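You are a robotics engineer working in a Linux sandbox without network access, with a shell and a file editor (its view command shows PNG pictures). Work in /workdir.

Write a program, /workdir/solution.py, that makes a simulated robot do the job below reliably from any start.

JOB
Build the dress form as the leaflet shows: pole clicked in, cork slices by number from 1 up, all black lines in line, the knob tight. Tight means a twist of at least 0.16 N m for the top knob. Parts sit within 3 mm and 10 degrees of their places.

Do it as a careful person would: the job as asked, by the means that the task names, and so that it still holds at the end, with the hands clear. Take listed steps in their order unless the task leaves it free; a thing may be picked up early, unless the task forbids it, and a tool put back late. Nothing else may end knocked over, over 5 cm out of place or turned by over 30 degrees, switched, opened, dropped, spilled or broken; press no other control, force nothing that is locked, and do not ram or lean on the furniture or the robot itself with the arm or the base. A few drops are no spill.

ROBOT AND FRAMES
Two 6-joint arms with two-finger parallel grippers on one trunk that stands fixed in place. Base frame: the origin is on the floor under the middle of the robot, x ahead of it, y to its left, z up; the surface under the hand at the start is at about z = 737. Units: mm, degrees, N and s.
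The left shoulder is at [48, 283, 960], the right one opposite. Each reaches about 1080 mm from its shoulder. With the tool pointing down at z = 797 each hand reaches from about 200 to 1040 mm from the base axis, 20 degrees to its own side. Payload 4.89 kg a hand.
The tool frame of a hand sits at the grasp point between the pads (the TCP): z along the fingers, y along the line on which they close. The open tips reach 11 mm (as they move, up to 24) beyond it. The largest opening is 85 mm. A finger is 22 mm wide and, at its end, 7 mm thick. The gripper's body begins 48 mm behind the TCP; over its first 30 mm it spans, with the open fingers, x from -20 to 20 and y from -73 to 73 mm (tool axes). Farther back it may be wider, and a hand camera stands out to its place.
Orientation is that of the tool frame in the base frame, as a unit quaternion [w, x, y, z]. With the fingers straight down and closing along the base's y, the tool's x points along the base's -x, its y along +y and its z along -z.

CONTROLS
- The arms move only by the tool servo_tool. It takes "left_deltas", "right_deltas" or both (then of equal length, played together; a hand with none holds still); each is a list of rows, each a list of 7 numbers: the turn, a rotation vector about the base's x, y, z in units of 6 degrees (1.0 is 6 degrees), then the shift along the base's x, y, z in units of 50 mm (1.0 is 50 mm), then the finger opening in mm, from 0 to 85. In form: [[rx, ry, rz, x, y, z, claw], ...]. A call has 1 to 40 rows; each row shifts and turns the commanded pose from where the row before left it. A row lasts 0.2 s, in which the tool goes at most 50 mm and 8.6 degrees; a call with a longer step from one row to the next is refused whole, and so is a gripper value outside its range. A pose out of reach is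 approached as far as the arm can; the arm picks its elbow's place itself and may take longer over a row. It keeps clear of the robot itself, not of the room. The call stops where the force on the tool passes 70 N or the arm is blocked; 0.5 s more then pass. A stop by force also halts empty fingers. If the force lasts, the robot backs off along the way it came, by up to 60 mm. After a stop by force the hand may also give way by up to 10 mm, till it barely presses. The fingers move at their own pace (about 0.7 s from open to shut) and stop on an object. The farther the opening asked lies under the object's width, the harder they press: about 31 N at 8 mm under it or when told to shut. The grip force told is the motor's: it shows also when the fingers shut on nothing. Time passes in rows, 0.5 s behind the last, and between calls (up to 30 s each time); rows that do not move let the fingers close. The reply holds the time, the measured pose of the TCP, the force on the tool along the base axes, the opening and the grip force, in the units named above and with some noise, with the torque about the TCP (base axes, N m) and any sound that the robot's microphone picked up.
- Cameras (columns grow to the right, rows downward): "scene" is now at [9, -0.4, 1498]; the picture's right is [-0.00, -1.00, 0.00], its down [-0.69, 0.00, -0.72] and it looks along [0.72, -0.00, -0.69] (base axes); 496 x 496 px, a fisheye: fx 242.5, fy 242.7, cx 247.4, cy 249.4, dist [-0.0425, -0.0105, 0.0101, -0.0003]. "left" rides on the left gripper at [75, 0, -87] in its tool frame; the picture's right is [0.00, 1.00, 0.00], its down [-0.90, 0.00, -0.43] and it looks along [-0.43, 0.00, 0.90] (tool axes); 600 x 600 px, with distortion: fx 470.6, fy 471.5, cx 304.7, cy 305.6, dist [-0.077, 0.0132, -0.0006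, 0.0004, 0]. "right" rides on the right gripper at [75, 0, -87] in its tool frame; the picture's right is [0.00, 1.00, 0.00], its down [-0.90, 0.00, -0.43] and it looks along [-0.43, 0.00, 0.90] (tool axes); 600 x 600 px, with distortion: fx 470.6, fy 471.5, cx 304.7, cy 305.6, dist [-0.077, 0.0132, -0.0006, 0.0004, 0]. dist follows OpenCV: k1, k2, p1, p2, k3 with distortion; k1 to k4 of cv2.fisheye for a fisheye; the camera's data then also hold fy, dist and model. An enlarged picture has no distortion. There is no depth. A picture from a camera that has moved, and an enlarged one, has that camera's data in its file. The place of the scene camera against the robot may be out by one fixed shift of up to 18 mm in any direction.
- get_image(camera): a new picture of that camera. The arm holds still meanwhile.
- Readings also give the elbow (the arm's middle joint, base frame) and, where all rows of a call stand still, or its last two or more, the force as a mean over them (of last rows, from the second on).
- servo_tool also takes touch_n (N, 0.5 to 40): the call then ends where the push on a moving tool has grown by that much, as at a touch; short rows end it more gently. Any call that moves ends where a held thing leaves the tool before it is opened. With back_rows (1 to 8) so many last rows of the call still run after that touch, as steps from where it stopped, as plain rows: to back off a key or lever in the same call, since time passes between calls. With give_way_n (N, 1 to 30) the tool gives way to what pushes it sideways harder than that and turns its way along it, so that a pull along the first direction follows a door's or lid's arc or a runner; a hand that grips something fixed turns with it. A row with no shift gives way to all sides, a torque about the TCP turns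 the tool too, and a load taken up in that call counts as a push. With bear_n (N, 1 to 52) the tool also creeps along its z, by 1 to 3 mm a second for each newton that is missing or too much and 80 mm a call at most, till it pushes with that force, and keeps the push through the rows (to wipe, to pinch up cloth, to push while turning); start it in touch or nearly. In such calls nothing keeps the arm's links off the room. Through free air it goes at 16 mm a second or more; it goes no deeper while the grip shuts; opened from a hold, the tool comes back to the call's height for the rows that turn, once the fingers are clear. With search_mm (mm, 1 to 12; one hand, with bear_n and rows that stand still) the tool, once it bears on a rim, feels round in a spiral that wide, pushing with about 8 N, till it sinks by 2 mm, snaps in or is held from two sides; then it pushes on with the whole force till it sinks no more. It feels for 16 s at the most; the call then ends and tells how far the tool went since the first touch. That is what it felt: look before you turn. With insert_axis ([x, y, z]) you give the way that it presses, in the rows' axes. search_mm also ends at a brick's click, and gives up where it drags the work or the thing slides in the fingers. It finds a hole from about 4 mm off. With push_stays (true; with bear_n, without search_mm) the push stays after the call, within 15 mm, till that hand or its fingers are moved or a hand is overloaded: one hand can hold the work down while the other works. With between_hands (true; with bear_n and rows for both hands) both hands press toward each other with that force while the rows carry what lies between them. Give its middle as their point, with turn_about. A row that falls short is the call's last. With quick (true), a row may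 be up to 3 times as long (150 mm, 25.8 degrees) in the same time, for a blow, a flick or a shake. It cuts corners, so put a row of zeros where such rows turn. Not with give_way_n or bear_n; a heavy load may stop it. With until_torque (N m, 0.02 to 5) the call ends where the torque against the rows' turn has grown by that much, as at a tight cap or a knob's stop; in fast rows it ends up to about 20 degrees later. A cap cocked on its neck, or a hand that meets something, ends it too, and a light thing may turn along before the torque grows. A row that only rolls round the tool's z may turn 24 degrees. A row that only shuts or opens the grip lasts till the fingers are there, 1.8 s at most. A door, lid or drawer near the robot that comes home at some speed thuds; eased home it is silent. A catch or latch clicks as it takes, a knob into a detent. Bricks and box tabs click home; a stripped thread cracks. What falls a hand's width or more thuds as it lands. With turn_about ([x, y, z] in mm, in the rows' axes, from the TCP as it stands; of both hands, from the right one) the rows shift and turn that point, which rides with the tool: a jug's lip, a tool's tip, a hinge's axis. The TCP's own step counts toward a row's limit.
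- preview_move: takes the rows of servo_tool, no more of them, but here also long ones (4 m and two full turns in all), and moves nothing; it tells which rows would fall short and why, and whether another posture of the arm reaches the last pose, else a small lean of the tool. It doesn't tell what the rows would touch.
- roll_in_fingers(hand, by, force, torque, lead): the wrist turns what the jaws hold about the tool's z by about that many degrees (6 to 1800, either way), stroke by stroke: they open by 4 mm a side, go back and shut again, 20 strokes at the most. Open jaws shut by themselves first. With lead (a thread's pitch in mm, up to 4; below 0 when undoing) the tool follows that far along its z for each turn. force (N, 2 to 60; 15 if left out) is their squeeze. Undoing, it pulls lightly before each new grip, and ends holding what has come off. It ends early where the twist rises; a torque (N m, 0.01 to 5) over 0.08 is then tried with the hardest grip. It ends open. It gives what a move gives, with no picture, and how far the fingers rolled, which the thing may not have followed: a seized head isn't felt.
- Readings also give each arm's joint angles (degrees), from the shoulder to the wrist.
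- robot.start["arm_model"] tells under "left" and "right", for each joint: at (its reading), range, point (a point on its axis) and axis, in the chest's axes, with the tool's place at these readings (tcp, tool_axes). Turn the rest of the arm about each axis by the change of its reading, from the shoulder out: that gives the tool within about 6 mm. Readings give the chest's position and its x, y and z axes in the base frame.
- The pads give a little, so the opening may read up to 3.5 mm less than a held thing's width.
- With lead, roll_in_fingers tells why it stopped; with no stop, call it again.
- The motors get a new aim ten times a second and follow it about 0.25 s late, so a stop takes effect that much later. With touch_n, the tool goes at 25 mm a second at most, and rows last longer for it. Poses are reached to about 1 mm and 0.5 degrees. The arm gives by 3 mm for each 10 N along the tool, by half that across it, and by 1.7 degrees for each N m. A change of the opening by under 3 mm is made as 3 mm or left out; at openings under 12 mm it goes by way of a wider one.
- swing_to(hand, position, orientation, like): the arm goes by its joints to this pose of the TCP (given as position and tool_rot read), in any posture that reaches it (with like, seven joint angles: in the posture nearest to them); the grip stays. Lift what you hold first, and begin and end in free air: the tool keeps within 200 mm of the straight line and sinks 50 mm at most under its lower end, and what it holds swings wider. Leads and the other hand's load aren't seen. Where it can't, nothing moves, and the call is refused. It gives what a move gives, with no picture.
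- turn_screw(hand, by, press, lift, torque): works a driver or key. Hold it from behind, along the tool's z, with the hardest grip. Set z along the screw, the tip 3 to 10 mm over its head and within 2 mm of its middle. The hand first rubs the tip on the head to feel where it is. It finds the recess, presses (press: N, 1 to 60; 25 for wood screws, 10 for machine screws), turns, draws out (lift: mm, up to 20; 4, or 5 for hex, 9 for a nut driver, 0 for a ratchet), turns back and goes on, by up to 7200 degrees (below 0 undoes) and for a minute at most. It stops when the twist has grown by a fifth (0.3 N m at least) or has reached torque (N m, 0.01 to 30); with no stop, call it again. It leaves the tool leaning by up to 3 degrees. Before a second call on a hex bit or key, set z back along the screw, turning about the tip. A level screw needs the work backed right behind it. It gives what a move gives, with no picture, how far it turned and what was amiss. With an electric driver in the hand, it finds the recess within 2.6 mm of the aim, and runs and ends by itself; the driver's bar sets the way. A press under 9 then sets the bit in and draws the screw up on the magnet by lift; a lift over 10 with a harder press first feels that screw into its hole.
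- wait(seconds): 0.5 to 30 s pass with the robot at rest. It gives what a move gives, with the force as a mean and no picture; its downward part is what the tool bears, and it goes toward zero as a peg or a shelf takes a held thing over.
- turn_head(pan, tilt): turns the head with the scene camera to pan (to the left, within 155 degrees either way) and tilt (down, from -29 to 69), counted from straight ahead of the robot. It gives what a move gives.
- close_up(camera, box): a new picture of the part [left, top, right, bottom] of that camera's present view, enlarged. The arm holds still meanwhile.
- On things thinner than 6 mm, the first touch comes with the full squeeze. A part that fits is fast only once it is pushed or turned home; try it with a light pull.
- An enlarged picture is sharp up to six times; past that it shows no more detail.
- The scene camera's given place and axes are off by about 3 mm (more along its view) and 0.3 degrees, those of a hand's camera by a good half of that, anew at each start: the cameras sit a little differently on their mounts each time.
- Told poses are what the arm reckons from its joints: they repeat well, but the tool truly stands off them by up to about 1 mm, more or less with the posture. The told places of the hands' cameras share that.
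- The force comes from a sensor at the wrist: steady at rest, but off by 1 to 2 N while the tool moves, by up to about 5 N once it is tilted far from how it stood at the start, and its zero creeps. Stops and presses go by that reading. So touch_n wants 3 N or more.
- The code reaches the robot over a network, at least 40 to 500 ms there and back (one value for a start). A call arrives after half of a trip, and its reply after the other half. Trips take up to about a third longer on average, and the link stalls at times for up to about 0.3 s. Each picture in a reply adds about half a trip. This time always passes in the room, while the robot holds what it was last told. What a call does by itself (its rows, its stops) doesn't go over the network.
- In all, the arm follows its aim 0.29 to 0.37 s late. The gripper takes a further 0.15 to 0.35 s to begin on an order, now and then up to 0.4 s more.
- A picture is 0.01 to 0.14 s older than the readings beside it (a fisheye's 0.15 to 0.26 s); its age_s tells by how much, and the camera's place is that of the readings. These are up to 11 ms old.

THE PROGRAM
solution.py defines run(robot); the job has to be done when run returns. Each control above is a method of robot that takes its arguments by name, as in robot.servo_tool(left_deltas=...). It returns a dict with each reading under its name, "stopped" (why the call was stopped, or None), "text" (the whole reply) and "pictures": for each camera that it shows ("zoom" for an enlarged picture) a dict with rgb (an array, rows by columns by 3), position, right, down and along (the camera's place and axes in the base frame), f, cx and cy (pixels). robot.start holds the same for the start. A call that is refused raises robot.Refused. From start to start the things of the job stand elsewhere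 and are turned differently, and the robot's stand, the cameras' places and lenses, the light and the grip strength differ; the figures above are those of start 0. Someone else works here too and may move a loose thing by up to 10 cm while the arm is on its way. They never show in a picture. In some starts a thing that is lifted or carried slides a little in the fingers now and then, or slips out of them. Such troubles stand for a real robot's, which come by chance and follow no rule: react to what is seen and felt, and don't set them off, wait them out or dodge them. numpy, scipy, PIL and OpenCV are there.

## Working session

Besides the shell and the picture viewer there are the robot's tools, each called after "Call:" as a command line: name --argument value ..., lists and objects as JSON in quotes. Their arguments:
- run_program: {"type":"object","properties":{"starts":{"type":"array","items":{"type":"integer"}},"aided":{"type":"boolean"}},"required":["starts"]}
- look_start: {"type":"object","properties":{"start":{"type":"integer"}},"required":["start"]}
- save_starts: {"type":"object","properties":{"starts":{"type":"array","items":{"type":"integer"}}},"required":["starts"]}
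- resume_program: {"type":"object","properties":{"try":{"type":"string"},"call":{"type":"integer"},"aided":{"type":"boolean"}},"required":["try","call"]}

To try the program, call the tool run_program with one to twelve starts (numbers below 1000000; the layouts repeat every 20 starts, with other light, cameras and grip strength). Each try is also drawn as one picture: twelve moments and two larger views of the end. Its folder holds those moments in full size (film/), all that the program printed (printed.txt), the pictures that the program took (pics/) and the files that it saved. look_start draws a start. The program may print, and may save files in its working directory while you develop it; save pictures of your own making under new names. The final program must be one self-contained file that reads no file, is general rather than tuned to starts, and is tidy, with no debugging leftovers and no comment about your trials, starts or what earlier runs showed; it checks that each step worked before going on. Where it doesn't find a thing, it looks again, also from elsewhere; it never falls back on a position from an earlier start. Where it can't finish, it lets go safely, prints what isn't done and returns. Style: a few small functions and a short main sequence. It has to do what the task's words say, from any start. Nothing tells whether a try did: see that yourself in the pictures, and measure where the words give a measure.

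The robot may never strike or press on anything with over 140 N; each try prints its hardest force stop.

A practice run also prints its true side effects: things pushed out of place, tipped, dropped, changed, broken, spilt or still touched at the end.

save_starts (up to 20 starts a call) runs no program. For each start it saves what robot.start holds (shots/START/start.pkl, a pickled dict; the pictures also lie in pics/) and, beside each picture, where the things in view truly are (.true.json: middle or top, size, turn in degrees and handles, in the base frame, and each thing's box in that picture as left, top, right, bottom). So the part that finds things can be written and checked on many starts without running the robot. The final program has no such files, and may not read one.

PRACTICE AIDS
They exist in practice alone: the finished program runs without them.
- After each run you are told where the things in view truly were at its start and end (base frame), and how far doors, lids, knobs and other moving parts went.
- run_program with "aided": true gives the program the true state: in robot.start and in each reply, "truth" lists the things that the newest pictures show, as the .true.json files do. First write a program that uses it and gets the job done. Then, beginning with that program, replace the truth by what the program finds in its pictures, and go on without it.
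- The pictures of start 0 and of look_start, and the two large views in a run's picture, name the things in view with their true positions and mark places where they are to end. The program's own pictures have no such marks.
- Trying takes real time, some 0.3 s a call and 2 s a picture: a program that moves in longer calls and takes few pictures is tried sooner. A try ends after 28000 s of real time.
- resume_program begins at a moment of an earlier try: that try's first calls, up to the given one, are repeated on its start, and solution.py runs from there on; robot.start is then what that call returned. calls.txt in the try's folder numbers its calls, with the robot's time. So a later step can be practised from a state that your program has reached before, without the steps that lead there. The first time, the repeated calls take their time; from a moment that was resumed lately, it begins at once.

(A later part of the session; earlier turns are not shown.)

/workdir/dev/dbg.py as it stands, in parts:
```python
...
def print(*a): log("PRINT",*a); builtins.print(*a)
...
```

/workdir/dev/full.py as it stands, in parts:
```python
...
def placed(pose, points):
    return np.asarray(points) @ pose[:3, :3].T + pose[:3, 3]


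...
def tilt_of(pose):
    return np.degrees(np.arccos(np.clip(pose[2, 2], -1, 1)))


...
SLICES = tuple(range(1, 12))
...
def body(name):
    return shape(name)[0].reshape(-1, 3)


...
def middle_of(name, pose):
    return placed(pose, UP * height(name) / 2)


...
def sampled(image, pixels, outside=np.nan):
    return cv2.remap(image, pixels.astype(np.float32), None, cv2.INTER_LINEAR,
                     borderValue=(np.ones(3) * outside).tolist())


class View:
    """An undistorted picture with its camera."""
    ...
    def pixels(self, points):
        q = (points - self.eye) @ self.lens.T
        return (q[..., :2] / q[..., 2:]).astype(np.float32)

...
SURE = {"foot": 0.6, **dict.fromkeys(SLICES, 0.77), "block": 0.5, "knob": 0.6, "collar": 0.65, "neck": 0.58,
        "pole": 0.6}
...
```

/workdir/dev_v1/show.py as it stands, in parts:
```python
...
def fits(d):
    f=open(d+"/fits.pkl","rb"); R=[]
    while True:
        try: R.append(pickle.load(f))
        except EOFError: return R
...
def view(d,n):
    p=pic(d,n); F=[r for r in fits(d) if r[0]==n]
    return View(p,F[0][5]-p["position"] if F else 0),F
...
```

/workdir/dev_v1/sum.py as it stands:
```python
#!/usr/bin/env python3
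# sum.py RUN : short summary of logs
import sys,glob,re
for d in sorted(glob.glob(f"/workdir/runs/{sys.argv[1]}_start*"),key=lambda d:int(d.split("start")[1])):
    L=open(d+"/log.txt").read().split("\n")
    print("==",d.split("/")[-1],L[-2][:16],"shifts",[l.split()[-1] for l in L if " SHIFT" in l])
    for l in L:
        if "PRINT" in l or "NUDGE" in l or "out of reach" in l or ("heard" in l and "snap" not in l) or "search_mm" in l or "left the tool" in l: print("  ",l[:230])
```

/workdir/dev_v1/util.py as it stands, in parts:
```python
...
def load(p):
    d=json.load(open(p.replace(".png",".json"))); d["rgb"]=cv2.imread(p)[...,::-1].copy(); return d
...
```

```bash
cd /workdir; cat dev/p4.py
```

```text
# ---------------------------------------------------------------- taking and setting down

SLANT = 54  # at this tilt the hand passes down beside the pole, and its camera sees the slot
Grip = namedtuple("Grip", "hand pose width opening")


def grip_on(bench, hand, name, pose, bearing, tilt, lift, slack):
    """A grip across a part, with the pads' nearest corners lift away from its lower face."""
    across = frame(yaw=bearing)[:3, 1]
    near, far = np.percentile(body(name) @ across, (0, 100))
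    corner = 11 * (abs(np.sin(np.radians(tilt))) + np.cos(np.radians(tilt)))
    pads = pose @ tool(across * (near + far) / 2 + UP * (lift + corner), bearing, tilt)
    if tilt_of(pose) > 45:
        lowest = pads[2, 3] - 11 * abs(pads[2, [0, 2]]).sum() - 25 * abs(pads[2, 1])
        pads = moved(pads, UP * max(0, bench.ground(pads[:3, 3]) + 2.5 - lowest))
    return Grip(hand, backed(pads, tip_reach(far - near) - 11), far - near, far - near + slack)


def can_grip(bench, name, grip, margin=3):
    """Whether the hand can come to the grip from above, shut and lift."""
    coming = [backed(grip.pose, way) for way in (0, 10, 20, 35, 70)]
    lifting = [moved(grip.pose, UP * way) for way in (0, 45)]
    return (tilt_of(grip.pose) > 105
            and bench.clear(grip.hand, lifting, gripper_balls(grip.width), margin, name)
            and bench.clear(grip.hand, coming, gripper_balls(grip.opening), margin, name))


def seat_for(bench, hand, name, held, width, margin=3):
    """The part's pose on the form, turned so that the hand can bring it there; else None."""
    turns = (0,) if name in SLICES else range(0, 360, 45) if name == "knob" else (0, 180)
    seats = [bench.seat(name) @ frame(yaw=turn) for turn in turns]
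    travel = {"pole": 45, "knob": 20}.get(name, PIN_TOP + 16 - SEATS[name])
    for seat in sorted(seats, key=lambda seat: (seat @ np.linalg.inv(held))[0, 0]):
        end = seat @ np.linalg.inv(held)
        way = [backed(end, 24 if name == "knob" else 70), *(moved(end, UP * rise) for rise in np.linspace(8, travel, 5))]
        if hand.side * end[1, 2] < 0.4 and bench.clear(hand, way, gripper_balls(width), margin, name):
            return seat
    return None


def grip_to_mount(bench, name, pose, margin=3):
    """A grip in which the part can go straight onto the form; None if there is none."""
    if tilt_of(pose) < 28:
        bearings, tilt, lifts, slacks = {
            "pole": ((90, 270), -45, (72,), (30,)),
            "knob": (np.array([180, 135, 225, 90, 270]) - yaw_of(pose), 0, (4,), (18, 9)),
            "collar": ((0, 180), SLANT, (9, 16), (18, 9))}.get(name, ((0, 180), SLANT, (4,), (18, 9)))
    elif name == "pole":
        bearings, tilt, lifts, slacks = range(0, 360, 90), -35, (112, 97, 122, 82), (18, 9)
    else:
        return None
    for hand, slack, lift, bearing in product(bench.nearest_hands(pose[:3, 3]), slacks, lifts, bearings):
        grip = grip_on(bench, hand, name, pose, bearing, tilt, lift, slack)
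        held = np.linalg.inv(grip.pose) @ pose
        if can_grip(bench, name, grip, margin) and seat_for(bench, hand, name, held, grip.width) is not None:
            return grip
    return None


def grip_to_shift(bench, name, pose):
    """A grip in which the part can be moved, if possible one that rights it; else None."""
    poses, bearings, tilts, lifts = [pose], (0, 180), (0, 25, -25, SLANT), (4, 8)
    if name in SLICES:
        if tilt_of(pose) > 90:
            pose, tilts = overturned(name, pose), (SLANT, 0, 25, -25)
        poses = [pose @ frame((aside, 0, 0)) for aside in (0, 14, -14, 26, -26)]
    elif name == "pole":
        bearings, tilts, lifts = range(0, 360, 90), (90, -90, 60, -60), (120, 90, 150, 60, 180, 30)
    elif tilt_of(pose) > 45:
        tilts = (45, -45, 55, -55, 35, -35, 90, -90)
    else:
        bearings = range(0, 360, 20)
    for slack, lift, spot, tilt, hand in product((18, 9), lifts, poses, tilts, bench.nearest_hands(pose[:3, 3])):
        grips = [grip_on(bench, hand, name, spot, bearing, tilt, lift, slack) for bearing in bearings]
        for grip in sorted(grips, key=lambda grip: grip.pose[0, 0]):
            if can_grip(bench, name, grip):
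                return grip
    return None


def take(bench, name, grip):
    """Looks again from close by, grips and lifts. Gives False if the part lies otherwise now."""
    hand = grip.hand
    hand.claw = min(grip.opening, 85)
    bench.go(hand, backed(grip.pose, 70))
    before = bench.parts.pop(name)
    mark = "block" if name == "pole" and tilt_of(before) < 45 else name
    seen = hand.sight(mark, before, 25, freedom(mark), SURE[mark] - 0.06)
    bench.parts[name] = pose = bench.settled(mark, seen)
    grip = grip._replace(pose=pose @ np.linalg.inv(before) @ grip.pose)
    if len(line(hand.pose, backed(grip.pose, 70), gap=2)) > 6 or not can_grip(bench, name, grip, 0.5):
        return False
    hand.glide(backed(grip.pose, 45))
    short = hand.feel(grip.pose, 7)
    if short < 4:
        hand.open_to(0)
    del bench.parts[name]
    if short >= 4 or not -7 < hand.read("grip_width") - grip.width < 3:
        hand.open_to(grip.opening)
        hand.glide(backed(hand.pose, 70))
        raise Trouble(f"the fingers missed {label(name)}")
    hand.load, hand.held = name, np.linalg.inv(hand.pose) @ seen
    hand.glide(moved(hand.pose, 45 * UP))
    return True


def free_spots(bench, radius, near):
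    """Level places with room round them, the nearest first."""
    boards, table = bench.areas["boards"], grown(bench.areas["table"], -60)
    level = grown(boards, -min(radius + 12, 40)) | grown(table & ~boards, -radius - 12)
    spots = CHART[::12, ::12][level[::12, ::12]]
    spots = np.c_[spots, bench.ground(spots)]
    gaps, _ = bench.obstacles().query(spots + 8 * UP)
    return sorted(spots[gaps > radius + 14], key=lambda spot: np.linalg.norm(spot - near))


def handy(bench, name, pose):
    """Whether a part that is let go in this pose is a step nearer to the form."""
    if tilt_of(pose) < 80:
        return tilt_of(pose) > 45 or grip_to_mount(bench, name, pose, 6) is not None
    grip = grip_to_shift(bench, name, pose)
    return grip and tilt_of(grip.pose) < 150 and np.allclose(bench.settled(name, pose), pose)


def set_down(bench, hand, away=0):
    """Puts the load on a free spot, as near to upright as the grip allows.

    A slice that lay face down is stood on its end, leaning so that it tips face up."""
    name, width = hand.load, float(hand.read("grip_width"))
    pitches = (0, 70, -70, 180) if name in SLICES else (0, 90, -90)
    pitch = min(pitches, key=lambda pitch: tilt_of(hand.holding_at(frame(pitch=pitch))) < 115)
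    yaws = (-90, -130, -50, 90, 130, 50, 180, 0)
    radius = int(body(name)[:, 0].max()) + 30 * (abs(pitch) == 70)
    for choosy, spot, yaw in product((True, False), free_spots(bench, radius, hand.pose[:3, 3] + away), yaws):
        pose = resting(name, spot, yaw, pitch)
        grip = Grip(hand, hand.holding_at(moved(pose, 3 * UP)), width, width + 14)
        if can_grip(bench, name, grip, 6) and (not choosy or handy(bench, name, pose)):
            break
    else:
        raise Trouble(f"no room to set {label(name)} down")
    bench.go(hand, hand.holding_at(moved(pose, 40 * UP)))
    if hand.feel(hand.holding_at(moved(pose, -4 * UP)), 4) > 14:
        hand.glide(moved(hand.pose, 40 * UP))
        bench.survey()
        raise Trouble("something lay in the way")
    hand.play([moved(hand.pose, 0.5 * UP)])
    hand.let_go()


def push(bench, hand, name, start, end, newtons):
    """Comes down behind a part with shut fingers and slides it along."""
    hand.claw = 0
    bench.go(hand, backed(start, 70))
    del bench.parts[name]
    if hand.feel(start, 5) < 3:
        hand.feel(end, newtons)
    hand.glide(backed(moved(hand.pose, 10 * unit((start - end)[:3, 3])), 70))


def nudge(bench, name):
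    """Pushes a part with shut fingers to where it has the most room."""
    points = placed(bench.parts[name], skin(name))
    middle = points.mean(0)

    def gain(way):
        ahead = points + np.linspace(10, 50, 3)[:, None, None] * way
        room = bench.obstacles(name).query(ahead)[0].min(1).clip(0, 25).sum()
        uphill = np.any(bench.ground(ahead) > points[:, 2].min() + 6)
        return room + 15 * way @ unit((620, 0, bench.table) - middle) - 100 * uphill

    for bearing in sorted(range(0, 360, 20), key=lambda bearing: -gain(frame(yaw=bearing)[:3, 0])):
        way = frame(yaw=bearing)[:3, 0]
        behind = middle + way * (((points - middle) @ way).min() - 22)
        behind[2] = max(bench.ground(behind), bench.ground(middle)) + 21
        for (turn, tilt), hand in product(((90, 0), (270, 0), (90, 40), (270, 40), (0, 40)), bench.nearest_hands(middle)):
            start = backed(tool(behind - 5 * UP * (tilt == 0), bearing + turn, tilt), tip_reach(0) - 11)
            end = moved(start, 60 * way)
            path = np.vstack([line(backed(start, 70), start), line(start, end), line(end, backed(end, 70))])
            if bench.clear(hand, path, gripper_balls(0), 3, name):
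                return push(bench, hand, name, start, end, 6)
    raise Trouble(f"no hand can get at {label(name)}")


def shift(bench, name):
    """Sets a part down handier than it lies. If it is hemmed in, makes room round it."""
    points = placed(bench.parts[name], skin(name))
    for other in sorted(bench.loose(), key=lambda other: other != name):
        pose = bench.parts[other]
        close = cKDTree(points).query(placed(pose, skin(other)))[0].min() < 22
        grip = close and grip_to_shift(bench, other, pose)
        if grip:
            away = 70 * unit((pose - bench.parts[name])[:3, 3])
            if take(bench, other, grip):
                set_down(bench, grip.hand, away)
            return
    nudge(bench, name)


def fetch(bench, name):
    """Gives the hand that holds the part ready for the form."""
    for hand in bench.hands:
        if hand.load == "pole":
            return hand
        if hand.load:
            set_down(bench, hand)
    for _ in range(8):
        bench.find_missing()
        grip = grip_to_mount(bench, name, bench.parts[name])
        if grip is None:
            shift(bench, name)
            continue
        if name not in ("pole", "knob"):
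            held = np.linalg.inv(grip.pose) @ bench.parts[name]
            pin_for(bench, grip.hand, seat_for(bench, grip.hand, name, held, grip.width) @ np.linalg.inv(held))
        if take(bench, name, grip):
            return grip.hand
    raise Trouble(f"{label(name)} could not be gripped")


# ---------------------------------------------------------------- building the form

KNOB_TORQUE = 0.25  # N m, safely over the 0.16 that counts as tight


def draw_foot_nearer(bench):
    """Slides the foot 35 mm towards the robot if no hand could reach the knob otherwise."""
    held = frame((0, 0, 31), roll=180)
    if all(seat_for(bench, hand, "knob", held, 27, 4) is None for hand in bench.hands):
        place = bench.parts["foot"][:3, 3]
        hand = bench.nearest_hands(place)[0]
        start = tool(place + (38, 0, 27 + tip_reach(0)), 90 * hand.side)
        push(bench, hand, "foot", start, moved(start, (-48, 0, 0)), 35)


def pin_for(bench, hand, pose):
    """Where the pin is as this hand sees it when turned like the pose; measured on first need."""
    guess = moved(bench.seat("pole"), UP * (height("pole") - height("pin")))
    half = 180 * (abs(wrapped(yaw_of(pose) - yaw_of(guess))) > 90)
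    if (hand, half) not in bench.pins:
        if hand.load:
            return guess[:2, 3]
        hand.claw = 85
        bench.go(hand, tool(guess[:3, 3] + 175 * UP, yaw_of(guess) + half, SLANT) @ frame(-CAMERA))
        bench.pins[hand, half] = hand.sight("pin", guess, 8, ON_LEVEL, 0.35)[:2, 3]
    return bench.pins[hand, half]


def seat_of_load(bench, hand):
    for margin in (3, -2):
        seat = seat_for(bench, hand, hand.load, hand.held, hand.read("grip_width"), margin)
        if seat is not None:
            return seat
    raise Trouble("it has slid too far in the fingers")


def push_to_click(hand):
    """Pushes down ever harder until it hears the click, then eases off. Gives whether it did."""
    start = hand.pose
    for pushes in range(1, 20):
        hand.play([moved(hand.pose, -2 * UP)])
        clicked = "snap" in hand.reading["text"] or "click" in hand.reading["text"]
        sunk = (start - hand.pose)[2, 3]
        if clicked or sunk > 14 or hand.read("ft_force")[2] > 52:
            break
    hand.play([moved(hand.pose, UP * (2 * pushes - sunk))])
    return clicked


def feed_pole(bench, hand, socket, pose):
    """Lowers the pole into the slot of the foot or of the block."""
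    depth = 22 if socket == "foot" else 30
    bench.go(hand, hand.holding_at(moved(pose, UP * (height(socket) + 16))))
    for _ in range(5):
        noted = bench.parts.pop(socket)
        pose = hand.sight(socket, pose, 12, UPRIGHT, 0.3)
        bench.parts[socket] = frame(pose[:3, 3], yaw_of(noted))
        mouth = moved(pose, UP * height(socket))
        end = hand.sight("pole end", hand.pose @ hand.held, 12, (1, 1, 0, 0, 0, 0), 0.4)
        hand.held = np.linalg.inv(hand.pose) @ end
        hand.glide(hand.holding_at(moved(mouth, 10 * UP)))
        if hand.lower(mouth[2, 3] - depth + 2) < 10:
            return
        end = hand.pose @ hand.held
        hand.held = np.linalg.inv(hand.pose) @ moved(end, UP * (mouth - end)[2, 3])
        hand.glide(moved(hand.pose, 12 * UP))
    raise Trouble("the pole does not go into its slot")


def seat_pole(bench, hand):
    feed_pole(bench, hand, "foot", moved(seat_of_load(bench, hand), -UP * SEATS["pole"]))
    if push_to_click(hand):
        bench.note_built("pole")
    hand.let_go()


def press_home(bench, name):
    """If the pole stands loose in the foot, presses on its pin with shut fingers."""
    bench.parts[name] = bench.seat(name)
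    pin = bench.pin_of(bench.seat(name))
    if pin is None:
        del bench.parts[name]
        return
    for hand, bearing in product(bench.nearest_hands(pin), (180, 135, 225)):
        pose = tool(pin + UP * tip_reach(0), bearing)
        if bench.clear(hand, [pose, backed(pose, 25)], gripper_balls(0), 3, name):
            hand.claw = 0
            bench.go(hand, backed(pose, 25))
            hand.feel(backed(pose, -5), 4)
            if "snap" in hand.reading["text"] or push_to_click(hand):
                bench.note_built(name)
            hand.glide(backed(pose, 30))
            break
    if name not in bench.built:
        raise Trouble("the pole does not click in")


def thread(bench, hand):
    """Carries the load down the pole onto the stack."""
    top = bench.table + PIN_TOP
    for across in (0, 0, 2, -2):
        seat = seat_of_load(bench, hand)
        seat[:2, 3] = pin_for(bench, hand, hand.holding_at(seat))
        above = moved(seat, UP * (top + 16 - seat[2, 3]) + across * seat[:3, 1])
        bench.go(hand, hand.holding_at(above))
        hand.check_load()
        seat_of_load(bench, hand)
        hand.glide(hand.holding_at(moved(above, -6 * UP)))
        hand.glide(hand.holding_at(moved(above, -10 * UP)))
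        if seat[2, 3] + hand.lower(seat[2, 3]) < top - 26:
            return hand.let_go()
        hand.glide(moved(hand.pose, UP * (above - hand.pose @ hand.held)[2, 3]))
    hand.glide(moved(hand.pose, 20 * UP))
    raise Trouble("it does not go onto the pole")


def roll(bench, hand, by, calls, **options):
    """Turns the knob until the twist rises. Gives by how much."""
    rolled = 0
    for _ in range(calls):
        hand.reading = bench.robot.roll_in_fingers(hand=hand.name, by=by, lead=1 if by > 0 else -1, **options)
        rolled += abs(hand.reading["fingers rolled"])
        if hand.reading["stopped"]:
            break
    return rolled


def screw_on(bench, hand):
    """Sets the knob on the pin and turns it tight; takes it off again if it binds too soon."""
    seat = seat_of_load(bench, hand)
    above = hand.holding_at(moved(seat, 20 * UP))
    bench.go(hand, moved(above, 40 * above[:3, 1] * np.sign(above[:3, 1] @ (hand.shoulder - above[:3, 3]))))
    hand.check_load(ON_LEVEL)
    neck = hand.sight("neck", bench.parts["neck"], 8, UPRIGHT, 0.4)
    seat[:3, 3] = neck[:3, 3] + UP * (SEATS["knob"] - SEATS["neck"])
    hand.glide(hand.holding_at(moved(seat, 20 * UP)))
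    hand.glide(hand.holding_at(moved(seat, 16 * UP)))
    if hand.lower(seat[2, 3] + 6) > 3:
        hand.play([hand.pose] * 3, bear_n=6, search_mm=4)
    if (hand.pose @ hand.held - seat)[2, 3] < 9:
        rolled = roll(bench, hand, 1800, 5, torque=KNOB_TORQUE)
        if "torque asked" in str(hand.reading["stopped"]) and rolled > 4 * 360:
            bench.note_built("knob")
            return hand.let_go(28)
        roll(bench, hand, -1800, 4)
        hand.play([hand.pose])
    if hand.feel(above, 4) > 5:
        hand.let_go(28)
    raise Trouble("it does not screw on")


def check_seated(bench, name):
    """Looks whether the part sits in its place on the form, and notes it if so."""
    seat = bench.seat(name)
    spot = placed(seat, UP * (height(name) + 12))
    poses = [backed(tool(spot, yaw_of(seat) + turn, SLANT), 75) for turn in range(0, 360, 90)]
    for hand, pose in sorted(product(bench.hands, poses), key=lambda pair: len(line(pair[0].pose, pair[1]))):
        if not hand.load and bench.clear(hand, [pose], gripper_balls(85), 8):
            hand.claw = 85
            bench.go(hand, pose)
            with suppress(Trouble):
                if np.linalg.norm((hand.sight(name, seat, 5, UPRIGHT, 0.5) - seat)[:3, 3]) < 6:
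                    bench.note_built(name)
            return


def mount(bench, name):
    """Puts one part on the form, trying again after each mishap."""
    put, finish = {"pole": (seat_pole, press_home), "knob": (screw_on, None)}.get(name, (thread, check_seated))
    for _ in range(8):
        bench.find_missing()
        try:
            put(bench, fetch(bench, name))
        except Trouble as trouble:
            print(f"Trouble with {label(name)}: {trouble}.")
        if finish and name in bench.missing():
            finish(bench, name)
        if name in bench.built:
            return
        bench.pins.clear()
    raise Trouble(f"{label(name)} could not be mounted")


def withdraw(bench):
    for hand in bench.hands:
        with suppress(Trouble):
            if hand.load == "pole":
                feed_pole(bench, hand, "block", bench.parts["block"])
                hand.let_go()
            elif hand.load:
                set_down(bench, hand)
            bench.park(hand)


def run(robot):
    bench = Bench(robot)
    try:
        bench.take_stock()
        draw_foot_nearer(bench)
        for name in SEATS:
            mount(bench, name)
    except (Trouble, robot.Refused) as trouble:
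        missing = ", ".join(label(name) for name in SEATS if name not in bench.built)
        print(f"Stopped because {trouble}. Not on the form: {missing}.")
    withdraw(bench)
```

```bash
cd /workdir; cat dev/dbg.py; cat dev/fn.sh; cat dev/mk.sh; python3 dev/sum.py 014; ls runs/014_start13 | head -20; grep -n "neck" runs/014_start13/log.txt | head -40
```

```text
# ======== debug wrappers
import warnings; warnings.simplefilter("ignore")
import builtins, json, time, pickle, sys
np.set_printoptions(suppress=True,linewidth=200,legacy="1.25")
_SIZES=[(92,58),(90,58),(86,56),(76,50),(65,44),(68,46),(75,53),(79,57),(84,57),(93,52),(93,42)]
def things(r):
    T={}
    for t in r.get("truth",[]):
        n=t["name"].split()[-1]
        try:
            if n=="slice": n=_SIZES.index(tuple(int(v) for v in t["size"][:2]))+1
            T[{"piece":"neck"}.get(n,n)]=(np.array(t["centre"],float),t["yaw"],t["tilt"])
        except Exception: pass
    return T
_S={"T":{},"n":0,"clock":0,"t0":time.time()}
def log(*a):
    with open("log.txt","a") as f: builtins.print(f"{_S['n']:3d} {_S['clock']:5.0f} {time.time()-_S['t0']:5.0f}",*a,file=f)
def print(*a): log("PRINT",*a); builtins.print(*a)
_KNOWN=("clock","_position","_tool_rot","_ft_force","_wrist_torque","_grip_width","_grip_force","_joint angles","_elbow","chest ","head pan","joints allow","mean force")
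def _extra(r): return " | ".join(l for l in r["text"].split("\n") if not any(k in l.split(":")[0] for k in _KNOWN))[:260]
def _p(p): return f"{p[:3,3].round(1)} {Rotation.from_matrix(p[:3,:3]).as_euler('ZYX',degrees=True).round(1)}"
class _Robot:
    def __init__(s,r): s.r=r; s.start=r.start; s.Refused=r.Refused
    def __getattr__(s,k):
        def f(**kw):
            r=getattr(s.r,k)(**kw); _S["n"]+=1; _S["clock"]=r.get("clock",_S["clock"]); _S["T"]=things(r)
            h=kw.get("hand") or next((x[:-7] for x in kw if x.endswith("_deltas")),None)
            if h: log("   .",h[0],len(kw.get(h+"_deltas",[])),{a:b for a,b in kw.items() if "deltas" not in a} or "",r[h+"_position"],"F",r[h+"_ft_force"],"w",r[h+"_grip_width"],r[h+"_grip_force"],_extra(r))
            return r
        return f
_fit=View.fit
def _fit2(s,name,g,*a):
    sc,p=_fit(s,name,g,*a); who=sys._getframe(2).f_code.co_name
    if len(g)==1 or sc>0.5 and sc>SURE[name]-.08:
        e=""; t=_S["T"].get({"pin":"pole","pole end":"pole"}.get(name,name))
        if t: e=f"err {(placed(p,(body(name).min(0)+body(name).max(0))/2)-t[0]).round(1)} yaw {wrapped(yaw_of(p)-t[1]):.1f} tilt {tilt_of(p):.1f}/{t[2]}"
        log("  FIT",who,name,"%.2f"%sc,_p(p),"moved",(p-g[0])[:3,3].round(1),e)
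    with open("fits.pkl","ab") as f: pickle.dump((_S["n"],who,name,sc,p,s.eye,g[:1],a),f)
    return sc,p
View.fit=_fit2
def _wrap(name,owner=None):
    f=getattr(owner,name) if owner else globals()[name]
    def g(*a,**k):
        d=[_p(x) if isinstance(x,np.ndarray) and x.shape==(4,4) else x.name+":"+str(x.load) if isinstance(x,Hand) else f"{x.hand.name} {_p(x.pose)} w{x.width:.0f}/{x.opening:.0f}" if isinstance(x,Grip) else x for x in a if not isinstance(x,Bench)]
        log(name.upper(),*d)
        try: r=f(*a,**k)
        except Trouble as t: log("  !!",name,t); raise
        if name in("lower","calibrate"): log("  ->",name,round(r,1))
        if name=="take_stock": b=a[0]; log("  STOCK table",b.table,"scene",b.scene_error.round(1),[h.camera_error.round(1) for h in b.hands])
        return r
    if owner: setattr(owner,name,g)
    else: globals()[name]=g
for _n in "mount take set_down push nudge shift seat_pole press_home thread screw_on".split(): _wrap(_n)
for _n in "survey search take_stock calibrate".split(): _wrap(_n,Bench)
_wrap("lower",Hand)
_run=run
def run(robot):
    r=_Robot(robot); _run(r); r.close_up(camera="scene",box=[180,160,320,300]); log("END")
show () 
{ 
    awk -v a=$2 -v b=$3 '$1>=a && $1<=b' runs/$1/log.txt | cut -c17- | sed "s/ (.* hand): the force on the tool changed.*//; s/{'touch_n': .}//" | cut -c1-150
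}
#!/bin/bash
# mk.sh [extra python]  -> solution.py with debug wrappers
cd /workdir; cat dev/p1.py dev/p2.py dev/p3.py dev/p4.py > dev/full.py; cat dev/full.py dev/dbg.py > solution.py; echo "$1" >> solution.py; python3 -c "import solution"
== 014_start8 401   981  1181  shifts ['collar', '1', '2', 'neck']
== 014_start13 492  1012   942  shifts ['collar', 'collar', '7', 'neck', 'neck', 'neck', 'neck', 'neck', 'neck', 'neck', 'neck']
   272   546   511 PRINT Trouble with slice 1: slice 1 is not where it was expected.
   490  1004   936 NUDGE neck
   490  1004   936 PRINT Trouble with the neck: no hand can get at the neck.
   490  1004   936 NUDGE neck
   490  1004   936 PRINT Trouble with the neck: no hand can get at the neck.
   490  1004   936 NUDGE neck
   490  1004   937 PRINT Trouble with the neck: no hand can get at the neck.
   490  1004   937 NUDGE neck
   490  1004   937 PRINT Trouble with the neck: no hand can get at the neck.
   490  1004   937 NUDGE neck
   490  1004   937 PRINT Trouble with the neck: no hand can get at the neck.
   490  1004   937 NUDGE neck
   490  1004   937 PRINT Trouble with the neck: no hand can get at the neck.
   490  1004   938 NUDGE neck
   490  1004   938 PRINT Trouble with the neck: no hand can get at the neck.
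   490  1004   938 NUDGE neck
   490  1004   938 PRINT Trouble with the neck: no hand can get at the neck.
   490  1004   938 PRINT Stopped because the neck could not be mounted. Not on the form: the neck, the knob.
== 014_start15 451  1166  1337  shifts ['collar', 'collar', '1', '5', '10', 'knob']
   354   810   776 PRINT Trouble with slice 10: slice 10 is not where it was expected.
== 014_start16 400  1022  1224  shifts ['2', '3', '5']
   301   658   678 PRINT Trouble with slice 9: the fingers missed slice 9.
== 014_start17 394  1019  1174  shifts ['collar', '7', 'knob']
== 014_start18 393   952  1116  shifts ['2', '5', '7']
    93   183   214 PRINT Trouble with the collar: the collar is not where it was expected.
calls.txt
film
film.png
fits.pkl
log.txt
pics
printed.txt
solution.py
57: 48   104   150 SEARCH neck
60: 52   110   156   FIT search neck 0.52 [859.3  -9.4 751.4] [97.7 90.   0. ] moved [ 80.3 -19.4  -1.4] err [ 256.8 -564.5   -2.6] yaw 7.9 tilt 90.0/0
71: 70   139   183   FIT search neck 0.50 [559.9 172.  752.9] [95.8 90.   0. ] moved [20.9 42.   0.2] err [ -42.2 -383.    -1.1] yaw 5.9 tilt 90.0/0
79: 81   162   202   FIT search neck 0.52 [943.6 -93.6 752.7] [97.6 90.   0. ] moved [44.6 16.4 -0. ] err [ 341.1 -648.7   -1.3] yaw 7.7 tilt 90.0/0
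106:124   242   269   FIT search neck 0.71 [601.9 563.5 739.9] [42.6  0.   0. ] moved [-68.1  73.5  -9.4] err [ 0.9 -2.5 -3.1] yaw -0.4 tilt 0.0/0
107:124   242   269   FIT search neck 0.56 [605.6 526.8 747.7] [ 6.5 90.   0. ] moved [-53.4  36.8 -15. ] err [ 15.5 -37.9  -6.3] yaw -36.5 tilt 90.0/0
115:135   268   288   FIT search neck 0.53 [ 610.5 -342.9  754. ] [97.5 90.   0. ] moved [-48.5   7.1   1.2] err [   8.1 -898.    -0. ] yaw 7.6 tilt 90.0/0
118:138   274   293   FIT search neck 0.66 [601.3 563.1 739.4] [43.  0.  0.] moved [51.3 73.1 -9.9] err [ 0.3 -2.9 -3.6] yaw -0.0 tilt 0.0/0
122:143   284   300   FIT search neck 0.51 [ 610.  -342.4  756.1] [97.6 90.   0. ] moved [71.   7.6  3.3] err [   7.6 -897.5    2.1] yaw 7.8 tilt 90.0/0
130:154   309   320   FIT search neck 0.51 [762.9 666.9 757. ] [11.4 90.   0. ] moved [-16.1  56.9   4.2] err [172.7 103.1   3. ] yaw -31.6 tilt 90.0/0
132:156   311   322   FIT search neck 0.68 [601.7 563.8 738.9] [42.2  0.   0. ] moved [-68.3 -46.2  -0.3] err [ 0.7 -2.2 -4.1] yaw -0.8 tilt 0.0/0
139:166   329   337   FIT search neck 0.61 [601.9 563.6 739. ] [40.1  0.   0. ] moved [ 51.9 -46.4  -0.3] err [ 0.9 -2.4 -4. ] yaw -2.9 tilt 0.0/0
147:178   353   356   FIT search neck 0.61 [779.7 679.  754.3] [161.6  90.    0. ] moved [  0.7 -51.    1.5] err [168.2 116.5   0.3] yaw 127.5 tilt 90.0/0
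539:490  1004   936 MOUNT neck
540:490  1004   936 SHIFT neck
541:490  1004   936 NUDGE neck
542:490  1004   936   !! nudge no hand can get at the neck
543:490  1004   936   !! shift no hand can get at the neck
544:490  1004   936 PRINT Trouble with the neck: no hand can get at the neck.
545:490  1004   936 SHIFT neck
546:490  1004   936 NUDGE neck
547:490  1004   936   !! nudge no hand can get at the neck
548:490  1004   936   !! shift no hand can get at the neck
549:490  1004   936 PRINT Trouble with the neck: no hand can get at the neck.
550:490  1004   936 SHIFT neck
551:490  1004   936 NUDGE neck
552:490  1004   937   !! nudge no hand can get at the neck
553:490  1004   937   !! shift no hand can get at the neck
554:490  1004   937 PRINT Trouble with the neck: no hand can get at the neck.
555:490  1004   937 SHIFT neck
556:490  1004   937 NUDGE neck
557:490  1004   937   !! nudge no hand can get at the neck
558:490  1004   937   !! shift no hand can get at the neck
559:490  1004   937 PRINT Trouble with the neck: no hand can get at the neck.
560:490  1004   937 SHIFT neck
561:490  1004   937 NUDGE neck
562:490  1004   937   !! nudge no hand can get at the neck
563:490  1004   937   !! shift no hand can get at the neck
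564:490  1004   937 PRINT Trouble with the neck: no hand can get at the neck.
565:490  1004   937 SHIFT neck
```

```bash
cd /workdir; sed -n 1,160p runs/014_start13/log.txt | grep -v "   \. " | cut -c1-170; ls runs/014_start13/pics | head -20
```

```text
  0     0     0 TAKE_STOCK
  1     1     1 SURVEY
  6     7     6 SEARCH foot
  8    11    10   FIT search foot 0.96 [744.   83.7 739.3] [-85.3   0.    0. ] moved [-26.    1.7   2.3] err [ 0.  -1.3 -3.7] yaw -0.3 tilt 0.0/0
  8    11    10   FIT search knob 0.31 [755.   80.5 738.1] [0.6 0.  0. ] moved [-15.   -1.5   1.1] err [ 79.  361.5 -14.9] yaw 130.6 tilt 0.0/0
  8    11    10   FIT search collar 0.58 [743.3  83.8 746.5] [94.7  0.   0. ] moved [-26.7   1.8   9.5] err [ 177.3 -448.2    6.5] yaw -95.3 tilt 0.0/90
  8    11    10 SURVEY
 12    16    15   FIT take_stock foot 0.00 [728.7  60.1 739.3] [-85.3   0.    0. ] moved [-15.3 -23.6   0. ] err [-15.3 -24.9  -3.7] yaw -0.3 tilt 0.0/0
 12    16    15   FIT take_stock foot 0.81 [743.9  80.1 758.2] [-86.   0.   0.] moved [-0.1 -3.7 18.9] err [-0.1 -4.9 15.2] yaw -1.0 tilt 0.0/0
 12    16    15   FIT take_stock foot 0.00 [787.6 117.1 739.3] [-85.3   0.    0. ] moved [43.6 33.4  0. ] err [43.6 32.1 -3.7] yaw -0.3 tilt 0.0/0
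 12    16    15 SURVEY
 15    16    17 SEARCH 1
 17    22    30   FIT search 9 0.95 [829.1 -53.5 752.3] [-72.5  -0.4   0.2] moved [-6.9 -1.5  3. ] err [-0.6 -1.9 -0.8] yaw -0.5 tilt 0.4/0
 20    34    43   FIT search 2 0.91 [825.8 472.5 748.4] [-14.9   0.6   0.2] moved [-20.2  -9.5   9.2] err [ 0.5 -2.1 -4.5] yaw 0.1 tilt 0.6/0
 23    45    62   FIT search 1 0.88 [721.8 -67.8 752.8] [-76.4  -0.2  -0.1] moved [-14.2  -7.8   3.5] err [-1.6 -2.4 -0.2] yaw -0.4 tilt 0.3/0
 23    45    73 SEARCH 3
 25    51    78   FIT search 3 0.92 [ 611.  -180.3  752.9] [-146.4   -0.2   -0.3] moved [-1.   1.7  3.6] err [-0.6 -2.4 -0.1] yaw -0.4 tilt 0.4/0
 25    51    87 SEARCH 4
 27    57    93   FIT search 7 0.99 [ 790.3 -231.4  751.9] [-118.5   -0.2   -0.3] moved [-9.7  0.6  2.6] err [-0.7 -1.7 -1.1] yaw -0.5 tilt 0.3/0
 30    66   105   FIT search 8 0.90 [709.4 220.8 747.7] [174.8  -0.6   0.5] moved [-10.6  -9.2  -1.6] err [ 0.9 -1.3 -5.4] yaw -0.2 tilt 0.8/0
 32    70   110   FIT search 4 0.96 [577.6 235.6 748.5] [-83.1  -0.2  -0.2] moved [-6.4 -2.4 -0.8] err [ 0.5 -1.3 -4.5] yaw -0.1 tilt 0.3/0
 32    70   115 SEARCH 5
 34    75   119   FIT search 10 0.90 [636.5 396.5 750.9] [-179.2   -0.4    1. ] moved [-9.5 -5.5  1.6] err [-0.5 -1.1 -2.2] yaw -0.2 tilt 1.0/0
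 36    79   126   FIT search 11 0.89 [806.9 262.7 750.1] [-78.   -0.3   0.1] moved [-7.1 -5.3  0.9] err [ 0.1 -1.2 -2.9] yaw 0.0 tilt 0.3/0
 38    84   131   FIT search 5 0.95 [522.7 418.4 748.7] [-107.2   -0.    -0.3] moved [-5.3 -5.6 -0.6] err [ 0.5 -1.5 -4.3] yaw -0.2 tilt 0.3/0
 38    84   133 SEARCH 6
 41    91   139   FIT search 6 0.91 [579.9 -42.2 751. ] [51.8 -1.3  0. ] moved [-6.1 -2.2  1.7] err [-0.  -2.3 -2. ] yaw 0.8 tilt 1.3/0
 41    91   139 SEARCH block
 43    95   143   FIT search block 0.65 [ 853.8 -241.7  754.1] [97.7  0.   0. ] moved [-20.2   4.3   4.8] 
 43    95   143 SEARCH knob
 46   102   148   FIT search knob 0.71 [602.8 563.9 743.1] [0.1 0.  0. ] moved [26.8 25.9  3.8] err [-73.2 844.9  -9.9] yaw 130.1 tilt 0.0/0
 46   102   148 SEARCH collar
 48   104   150   FIT search collar 0.86 [570.3 512.1 751.6] [100.1  90.    0. ] moved [ 14.3 -19.9  -3.6] err [ 1.2 -2.2 -6.4] yaw -136.8 tilt 90.0/90
 48   104   150 SEARCH neck
 52   110   156   FIT search neck 0.52 [859.3  -9.4 751.4] [97.7 90.   0. ] moved [ 80.3 -19.4  -1.4] err [ 256.8 -564.5   -2.6] yaw 7.9 tilt 90.0/0
 70   139   183   FIT search neck 0.50 [559.9 172.  752.9] [95.8 90.   0. ] moved [20.9 42.   0.2] err [ -42.2 -383.    -1.1] yaw 5.9 tilt 90.0/0
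 81   162   202   FIT search neck 0.52 [943.6 -93.6 752.7] [97.6 90.   0. ] moved [44.6 16.4 -0. ] err [ 341.1 -648.7   -1.3] yaw 7.7 tilt 90.0/0
124   242   269   FIT search neck 0.71 [601.9 563.5 739.9] [42.6  0.   0. ] moved [-68.1  73.5  -9.4] err [ 0.9 -2.5 -3.1] yaw -0.4 tilt 0.0/0
124   242   269   FIT search neck 0.56 [605.6 526.8 747.7] [ 6.5 90.   0. ] moved [-53.4  36.8 -15. ] err [ 15.5 -37.9  -6.3] yaw -36.5 tilt 90.0/0
135   268   288   FIT search neck 0.53 [ 610.5 -342.9  754. ] [97.5 90.   0. ] moved [-48.5   7.1   1.2] err [   8.1 -898.    -0. ] yaw 7.6 tilt 90.0/0
138   274   293   FIT search neck 0.66 [601.3 563.1 739.4] [43.  0.  0.] moved [51.3 73.1 -9.9] err [ 0.3 -2.9 -3.6] yaw -0.0 tilt 0.0/0
143   284   300   FIT search neck 0.51 [ 610.  -342.4  756.1] [97.6 90.   0. ] moved [71.   7.6  3.3] err [   7.6 -897.5    2.1] yaw 7.8 tilt 90.0/0
154   309   320   FIT search neck 0.51 [762.9 666.9 757. ] [11.4 90.   0. ] moved [-16.1  56.9   4.2] err [172.7 103.1   3. ] yaw -31.6 tilt 90.0/0
156   311   322   FIT search neck 0.68 [601.7 563.8 738.9] [42.2  0.   0. ] moved [-68.3 -46.2  -0.3] err [ 0.7 -2.2 -4.1] yaw -0.8 tilt 0.0/0
166   329   337   FIT search neck 0.61 [601.9 563.6 739. ] [40.1  0.   0. ] moved [ 51.9 -46.4  -0.3] err [ 0.9 -2.4 -4. ] yaw -2.9 tilt 0.0/0
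178   353   356   FIT search neck 0.61 [779.7 679.  754.3] [161.6  90.    0. ] moved [  0.7 -51.    1.5] err [168.2 116.5   0.3] yaw 127.5 tilt 90.0/0
178   353   356 SEARCH pole
181   361   361   FIT search pin 0.45 [ 859.2 -240.6  998.3] [97.2  0.   0. ] moved [5.3 1.1 0. ] err [  1.2  -0.6 120.8] yaw 179.2 tilt 0.0/1
181   361   361 CALIBRATE left:None
184   368   366   FIT calibrate 8 0.90 [708.3 221.1 748. ] [174.8   0.    0. ] moved [-1.3  0.2 -1.3] err [-0.3 -1.  -5. ] yaw -0.2 tilt 0.0/0
186   375   371   FIT calibrate 8 0.81 [709.1 223.  747.8] [174.9   0.    0. ] moved [-0.5  2.1 -1.5] err [ 0.5  0.9 -5.2] yaw -0.1 tilt 0.0/0
186   375   371   -> calibrate 747.9
186   375   371 CALIBRATE right:None
000_left.json
000_left.png
000_right.json
000_right.png
000_scene.json
000_scene.png
005_zoom.json
005_zoom.png
006_zoom.json
006_zoom.png
007_zoom.json
007_zoom.png
009_zoom.json
009_zoom.png
012_zoom.json
012_zoom.png
013_zoom.json
013_zoom.png
014_zoom.json
014_zoom.png
```

View /workdir/runs/014_start13/film.png

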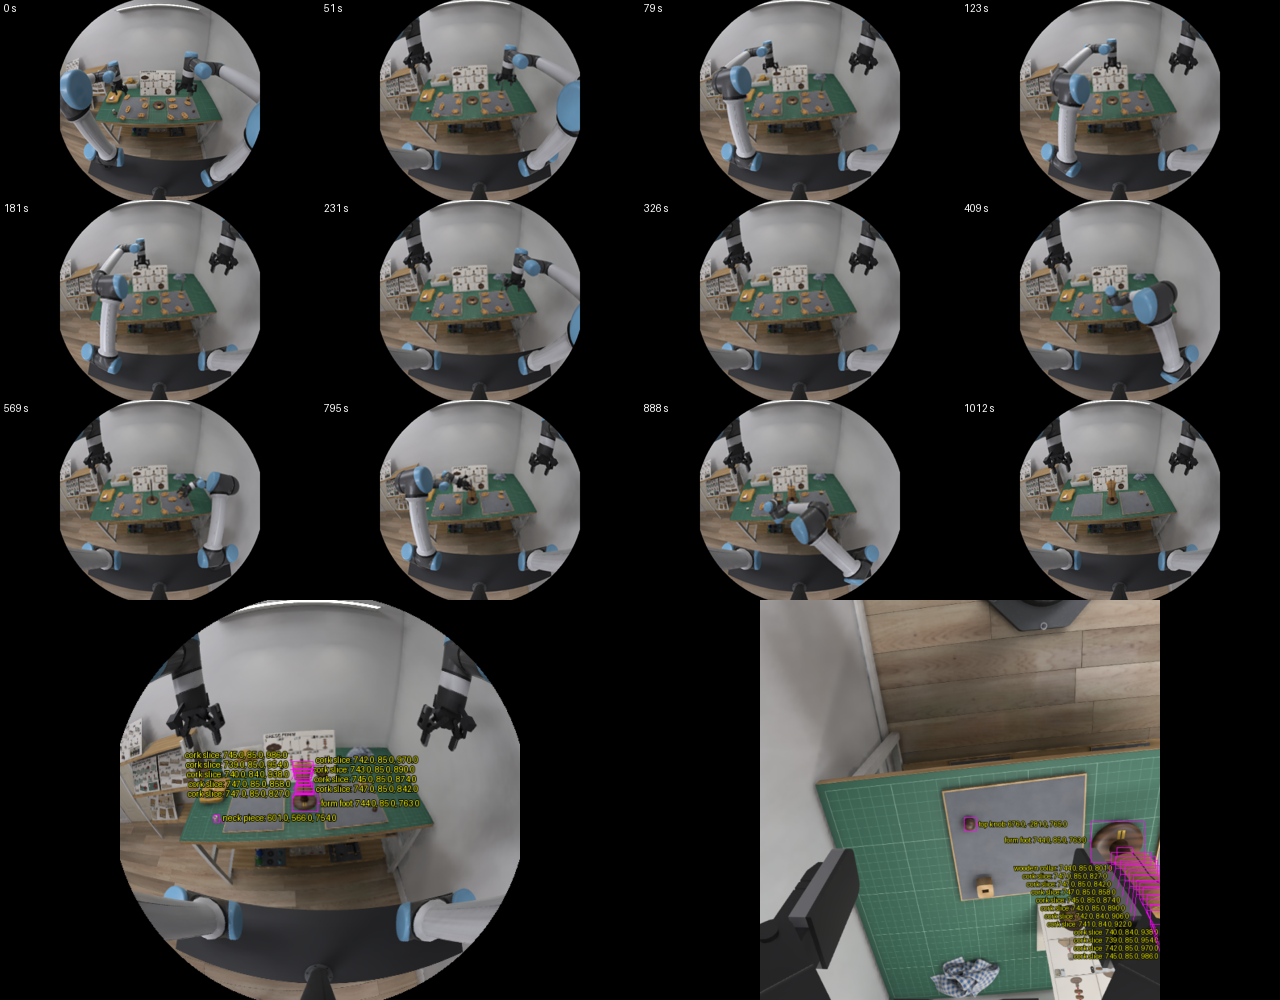

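```bash
cd /workdir; cat dev/show.py; cat > dev/colr.py <<'EOF'
import sys,pickle,json,glob,os,re
sys.path.insert(0,"dev")
from full import *
from PIL import Image
def loadfits(d):
    out=[]
    with open(d+"/fits.pkl","rb") as f:
        while True:
            try: out.append(pickle.load(f))
            except EOFError: break
    return out
def pics(d):
    P=[]
    for j in sorted(glob.glob(d+"/pics/*_zoom.json")):
        P.append((int(os.path.basename(j)[:3]),j))
    return P
for d in sorted(glob.glob("runs/01[234]_start*")):
    P=pics(d)
    res={}
    for n,who,name,sc,p,eye,g,a in loadfits(d):
        if who not in("search",) or name=="pin": continue
        c=[j for k,j in P if abs(k-n)<=2 and np.linalg.norm(np.array(json.load(open(j))["position"])-eye)<6]
        if not c: continue
        j=c[-1]; m=json.load(open(j)); m["rgb"]=np.array(Image.open(j[:-4]+"png"))[...,:3]
        v=View(m)
        mid=middle_of(name,p); pts=placed(p,body(name)); 
        pts=np.vstack([mid+(pts-mid)*s for s in (.4,.6,.8)])
        rgb=np.nanmedian(sampled(v.rgb,v.pixels(pts)[None]),axis=(0,1))
        if name in SLICES and any(k in SLICES for k in res): continue
        res.setdefault(name,[]).append("%s%s %.2f %s"%(name,"*" if tilt_of(p)>45 else "",sc,tuple(int(x) for x in np.nan_to_num(rgb))))
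    print(d[5:], " | ".join(x for k in res for x in res[k][:12]))
EOF
python3 dev/colr.py
```

```text
#!/usr/bin/env python3
# show.py run_start:call ...   draws the logged fits on their pictures
import sys,glob,pickle; sys.path[:0]=["/workdir/dev","/workdir"]
from full import *; from vis import *; from util import load
def fits(d):
    f=open(d+"/fits.pkl","rb"); R=[]
    while True:
        try: R.append(pickle.load(f))
        except EOFError: return R
def pic(d,n):
    calls=[l for l in open(d+"/calls.txt").read().split("\n") if l.strip()]
    k=sum("close_up" in l for l in calls if l.split()[0].rstrip(":.").isdigit() and int(l.split()[0].rstrip(":."))<=n)
    return load(sorted(glob.glob(d+"/pics/*_zoom.png"))[k-1])
def view(d,n):
    p=pic(d,n); F=[r for r in fits(d) if r[0]==n]
    return View(p,F[0][5]-p["position"] if F else 0),F
if __name__=="__main__":
    ims=[]
    for a in sys.argv[1:]:
        r,ns=a.split(":"); r,s=r.split("_"); d=f"/workdir/runs/{r}_start{s}"
        for n in ns.split(","):
            v,F=view(d,int(n))
            if F: f=max(F,key=lambda f:f[3]); ims.append(draw(v,f[2],f[4],f"{s}:{n} {f[1]} {f[2]} {f[3]:.2f}",350))
            else: ims.append(cv2.resize(np.uint8(v.rgb[...,::-1]),(350,350),interpolation=cv2.INTER_AREA))
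    sheet(ims,min(4,len(ims)))
012_start0 
012_start1 
012_start2 
013_start10 
013_start12 
013_start13 
013_start14 
013_start15 
013_start17 
013_start19 
013_start2 
013_start4 
013_start8 
014_start13 foot 0.96 (144, 123, 111) | knob 0.31 (160, 141, 125) | collar 0.58 (141, 123, 111)
014_start15 foot 0.93 (100, 88, 83) | knob 0.36 (70, 52, 39) | collar 0.54 (97, 88, 83)
014_start16 foot 0.93 (129, 114, 106) | knob 0.26 (143, 132, 120) | collar 0.38 (127, 114, 106)
014_start17 foot 0.83 (191, 160, 154) | knob 0.25 (104, 72, 56) | collar 0.47 (209, 191, 196)
014_start18 foot 0.92 (130, 100, 84) | knob 0.27 (138, 105, 88) | collar 0.54 (126, 99, 84) | 1 0.68 (219, 155, 90) | block 0.30 (219, 155, 90)
014_start8 foot 0.97 (112, 99, 89) | knob 0.30 (126, 116, 105) | collar 0.57 (109, 99, 90) | 1 0.66 (182, 139, 84) | block 0.28 (182, 140, 84)
```

```bash
cd /workdir; cat > dev/colr.py <<'EOF'
import sys,pickle,json,glob,os,re
sys.path[:0]=["/workdir/dev","/workdir"]
from show import *
for d in sorted(glob.glob("/workdir/runs/01[34]_start*")):
    res={}
    for n,who,name,sc,p,eye,g,a in fits(d):
        if name not in SURE or len(g)==0: continue
        if who not in("search","find_missing","recognise"): continue
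        if sc<0.49 or (name in SLICES and (sc<0.8 or any(k in SLICES for k in res))): continue
        v,_=view(d,n)
        mid=middle_of(name,p); pts=placed(p,body(name)); 
        pts=np.vstack([mid+(pts-mid)*s for s in (.6,.7,.85)])
        rgb=np.nanmedian(sampled(v.rgb,v.pixels(pts)[None]),axis=(0,1))
        res.setdefault(name,[]).append("%s%s %.2f %s"%(name,"*" if tilt_of(p)>45 else "",sc,",".join(str(int(x)) for x in np.nan_to_num(rgb))))
    print(d[14:], " | ".join(x for k in res for x in res[k][:12]))
EOF
python3 dev/colr.py; python3 dev/show.py 014_13:46,48,52,124,178,154
```

```text
013_start10 
013_start12 
013_start13 
013_start14 
013_start15 
013_start17 
013_start19 
013_start2 
013_start4 
013_start8 
014_start13 foot 0.96 147,124,112 | collar 0.58 144,124,113 | collar* 0.86 119,91,77 | collar* 0.83 124,97,82 | collar 0.86 146,117,103 | 9 0.95 167,131,82 | block 0.65 146,125,93 | knob 0.71 246,242,232 | knob 0.81 67,52,43 | neck* 0.52 142,142,144 | neck* 0.50 135,134,137 | neck* 0.52 151,151,149 | neck* 0.49 154,121,75 | neck 0.71 254,254,248 | neck* 0.56 90,130,111 | neck* 0.53 86,88,92 | neck 0.66 253,253,251 | neck* 0.51 88,92,96 | neck* 0.51 254,254,254 | neck 0.68 254,253,253 | neck 0.61 250,249,243
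014_start15 foot 0.93 102,89,83 | collar 0.54 100,89,84 | collar* 0.85 81,67,61 | collar 0.86 105,88,80 | collar 0.87 91,76,71 | 2 0.95 182,143,92 | block 0.66 122,102,75 | knob* 0.52 102,82,73 | knob 0.77 63,49,40 | knob 0.71 62,47,38 | neck 0.76 215,214,206
014_start16 foot 0.93 131,115,106 | 9 0.95 192,149,92 | block 0.62 151,126,93 | collar 0.85 146,125,116 | knob 0.77 81,60,47 | neck 0.79 237,246,243
014_start17 foot 0.83 187,156,150 | foot 0.88 164,145,142 | 2 0.82 247,202,146 | block 0.64 193,169,141 | collar* 0.51 174,145,142 | collar 0.79 186,162,161 | collar 0.75 185,156,150 | knob 0.77 88,70,60 | knob 0.73 100,76,67 | neck 0.63 254,254,254
014_start18 foot 0.92 133,100,85 | collar 0.54 130,101,85 | collar 0.80 148,112,93 | collar 0.84 145,108,89 | 2 0.95 220,155,91 | block 0.65 181,144,101 | knob 0.82 87,62,48 | neck 0.68 254,253,232
014_start8 foot 0.97 113,99,89 | collar 0.57 112,100,90 | collar 0.89 108,88,76 | collar 0.90 109,91,81 | 2 0.95 182,139,84 | block 0.64 146,126,93 | knob 0.83 70,55,44 | neck* 0.97 193,187,172 | neck 0.75 212,206,189
```

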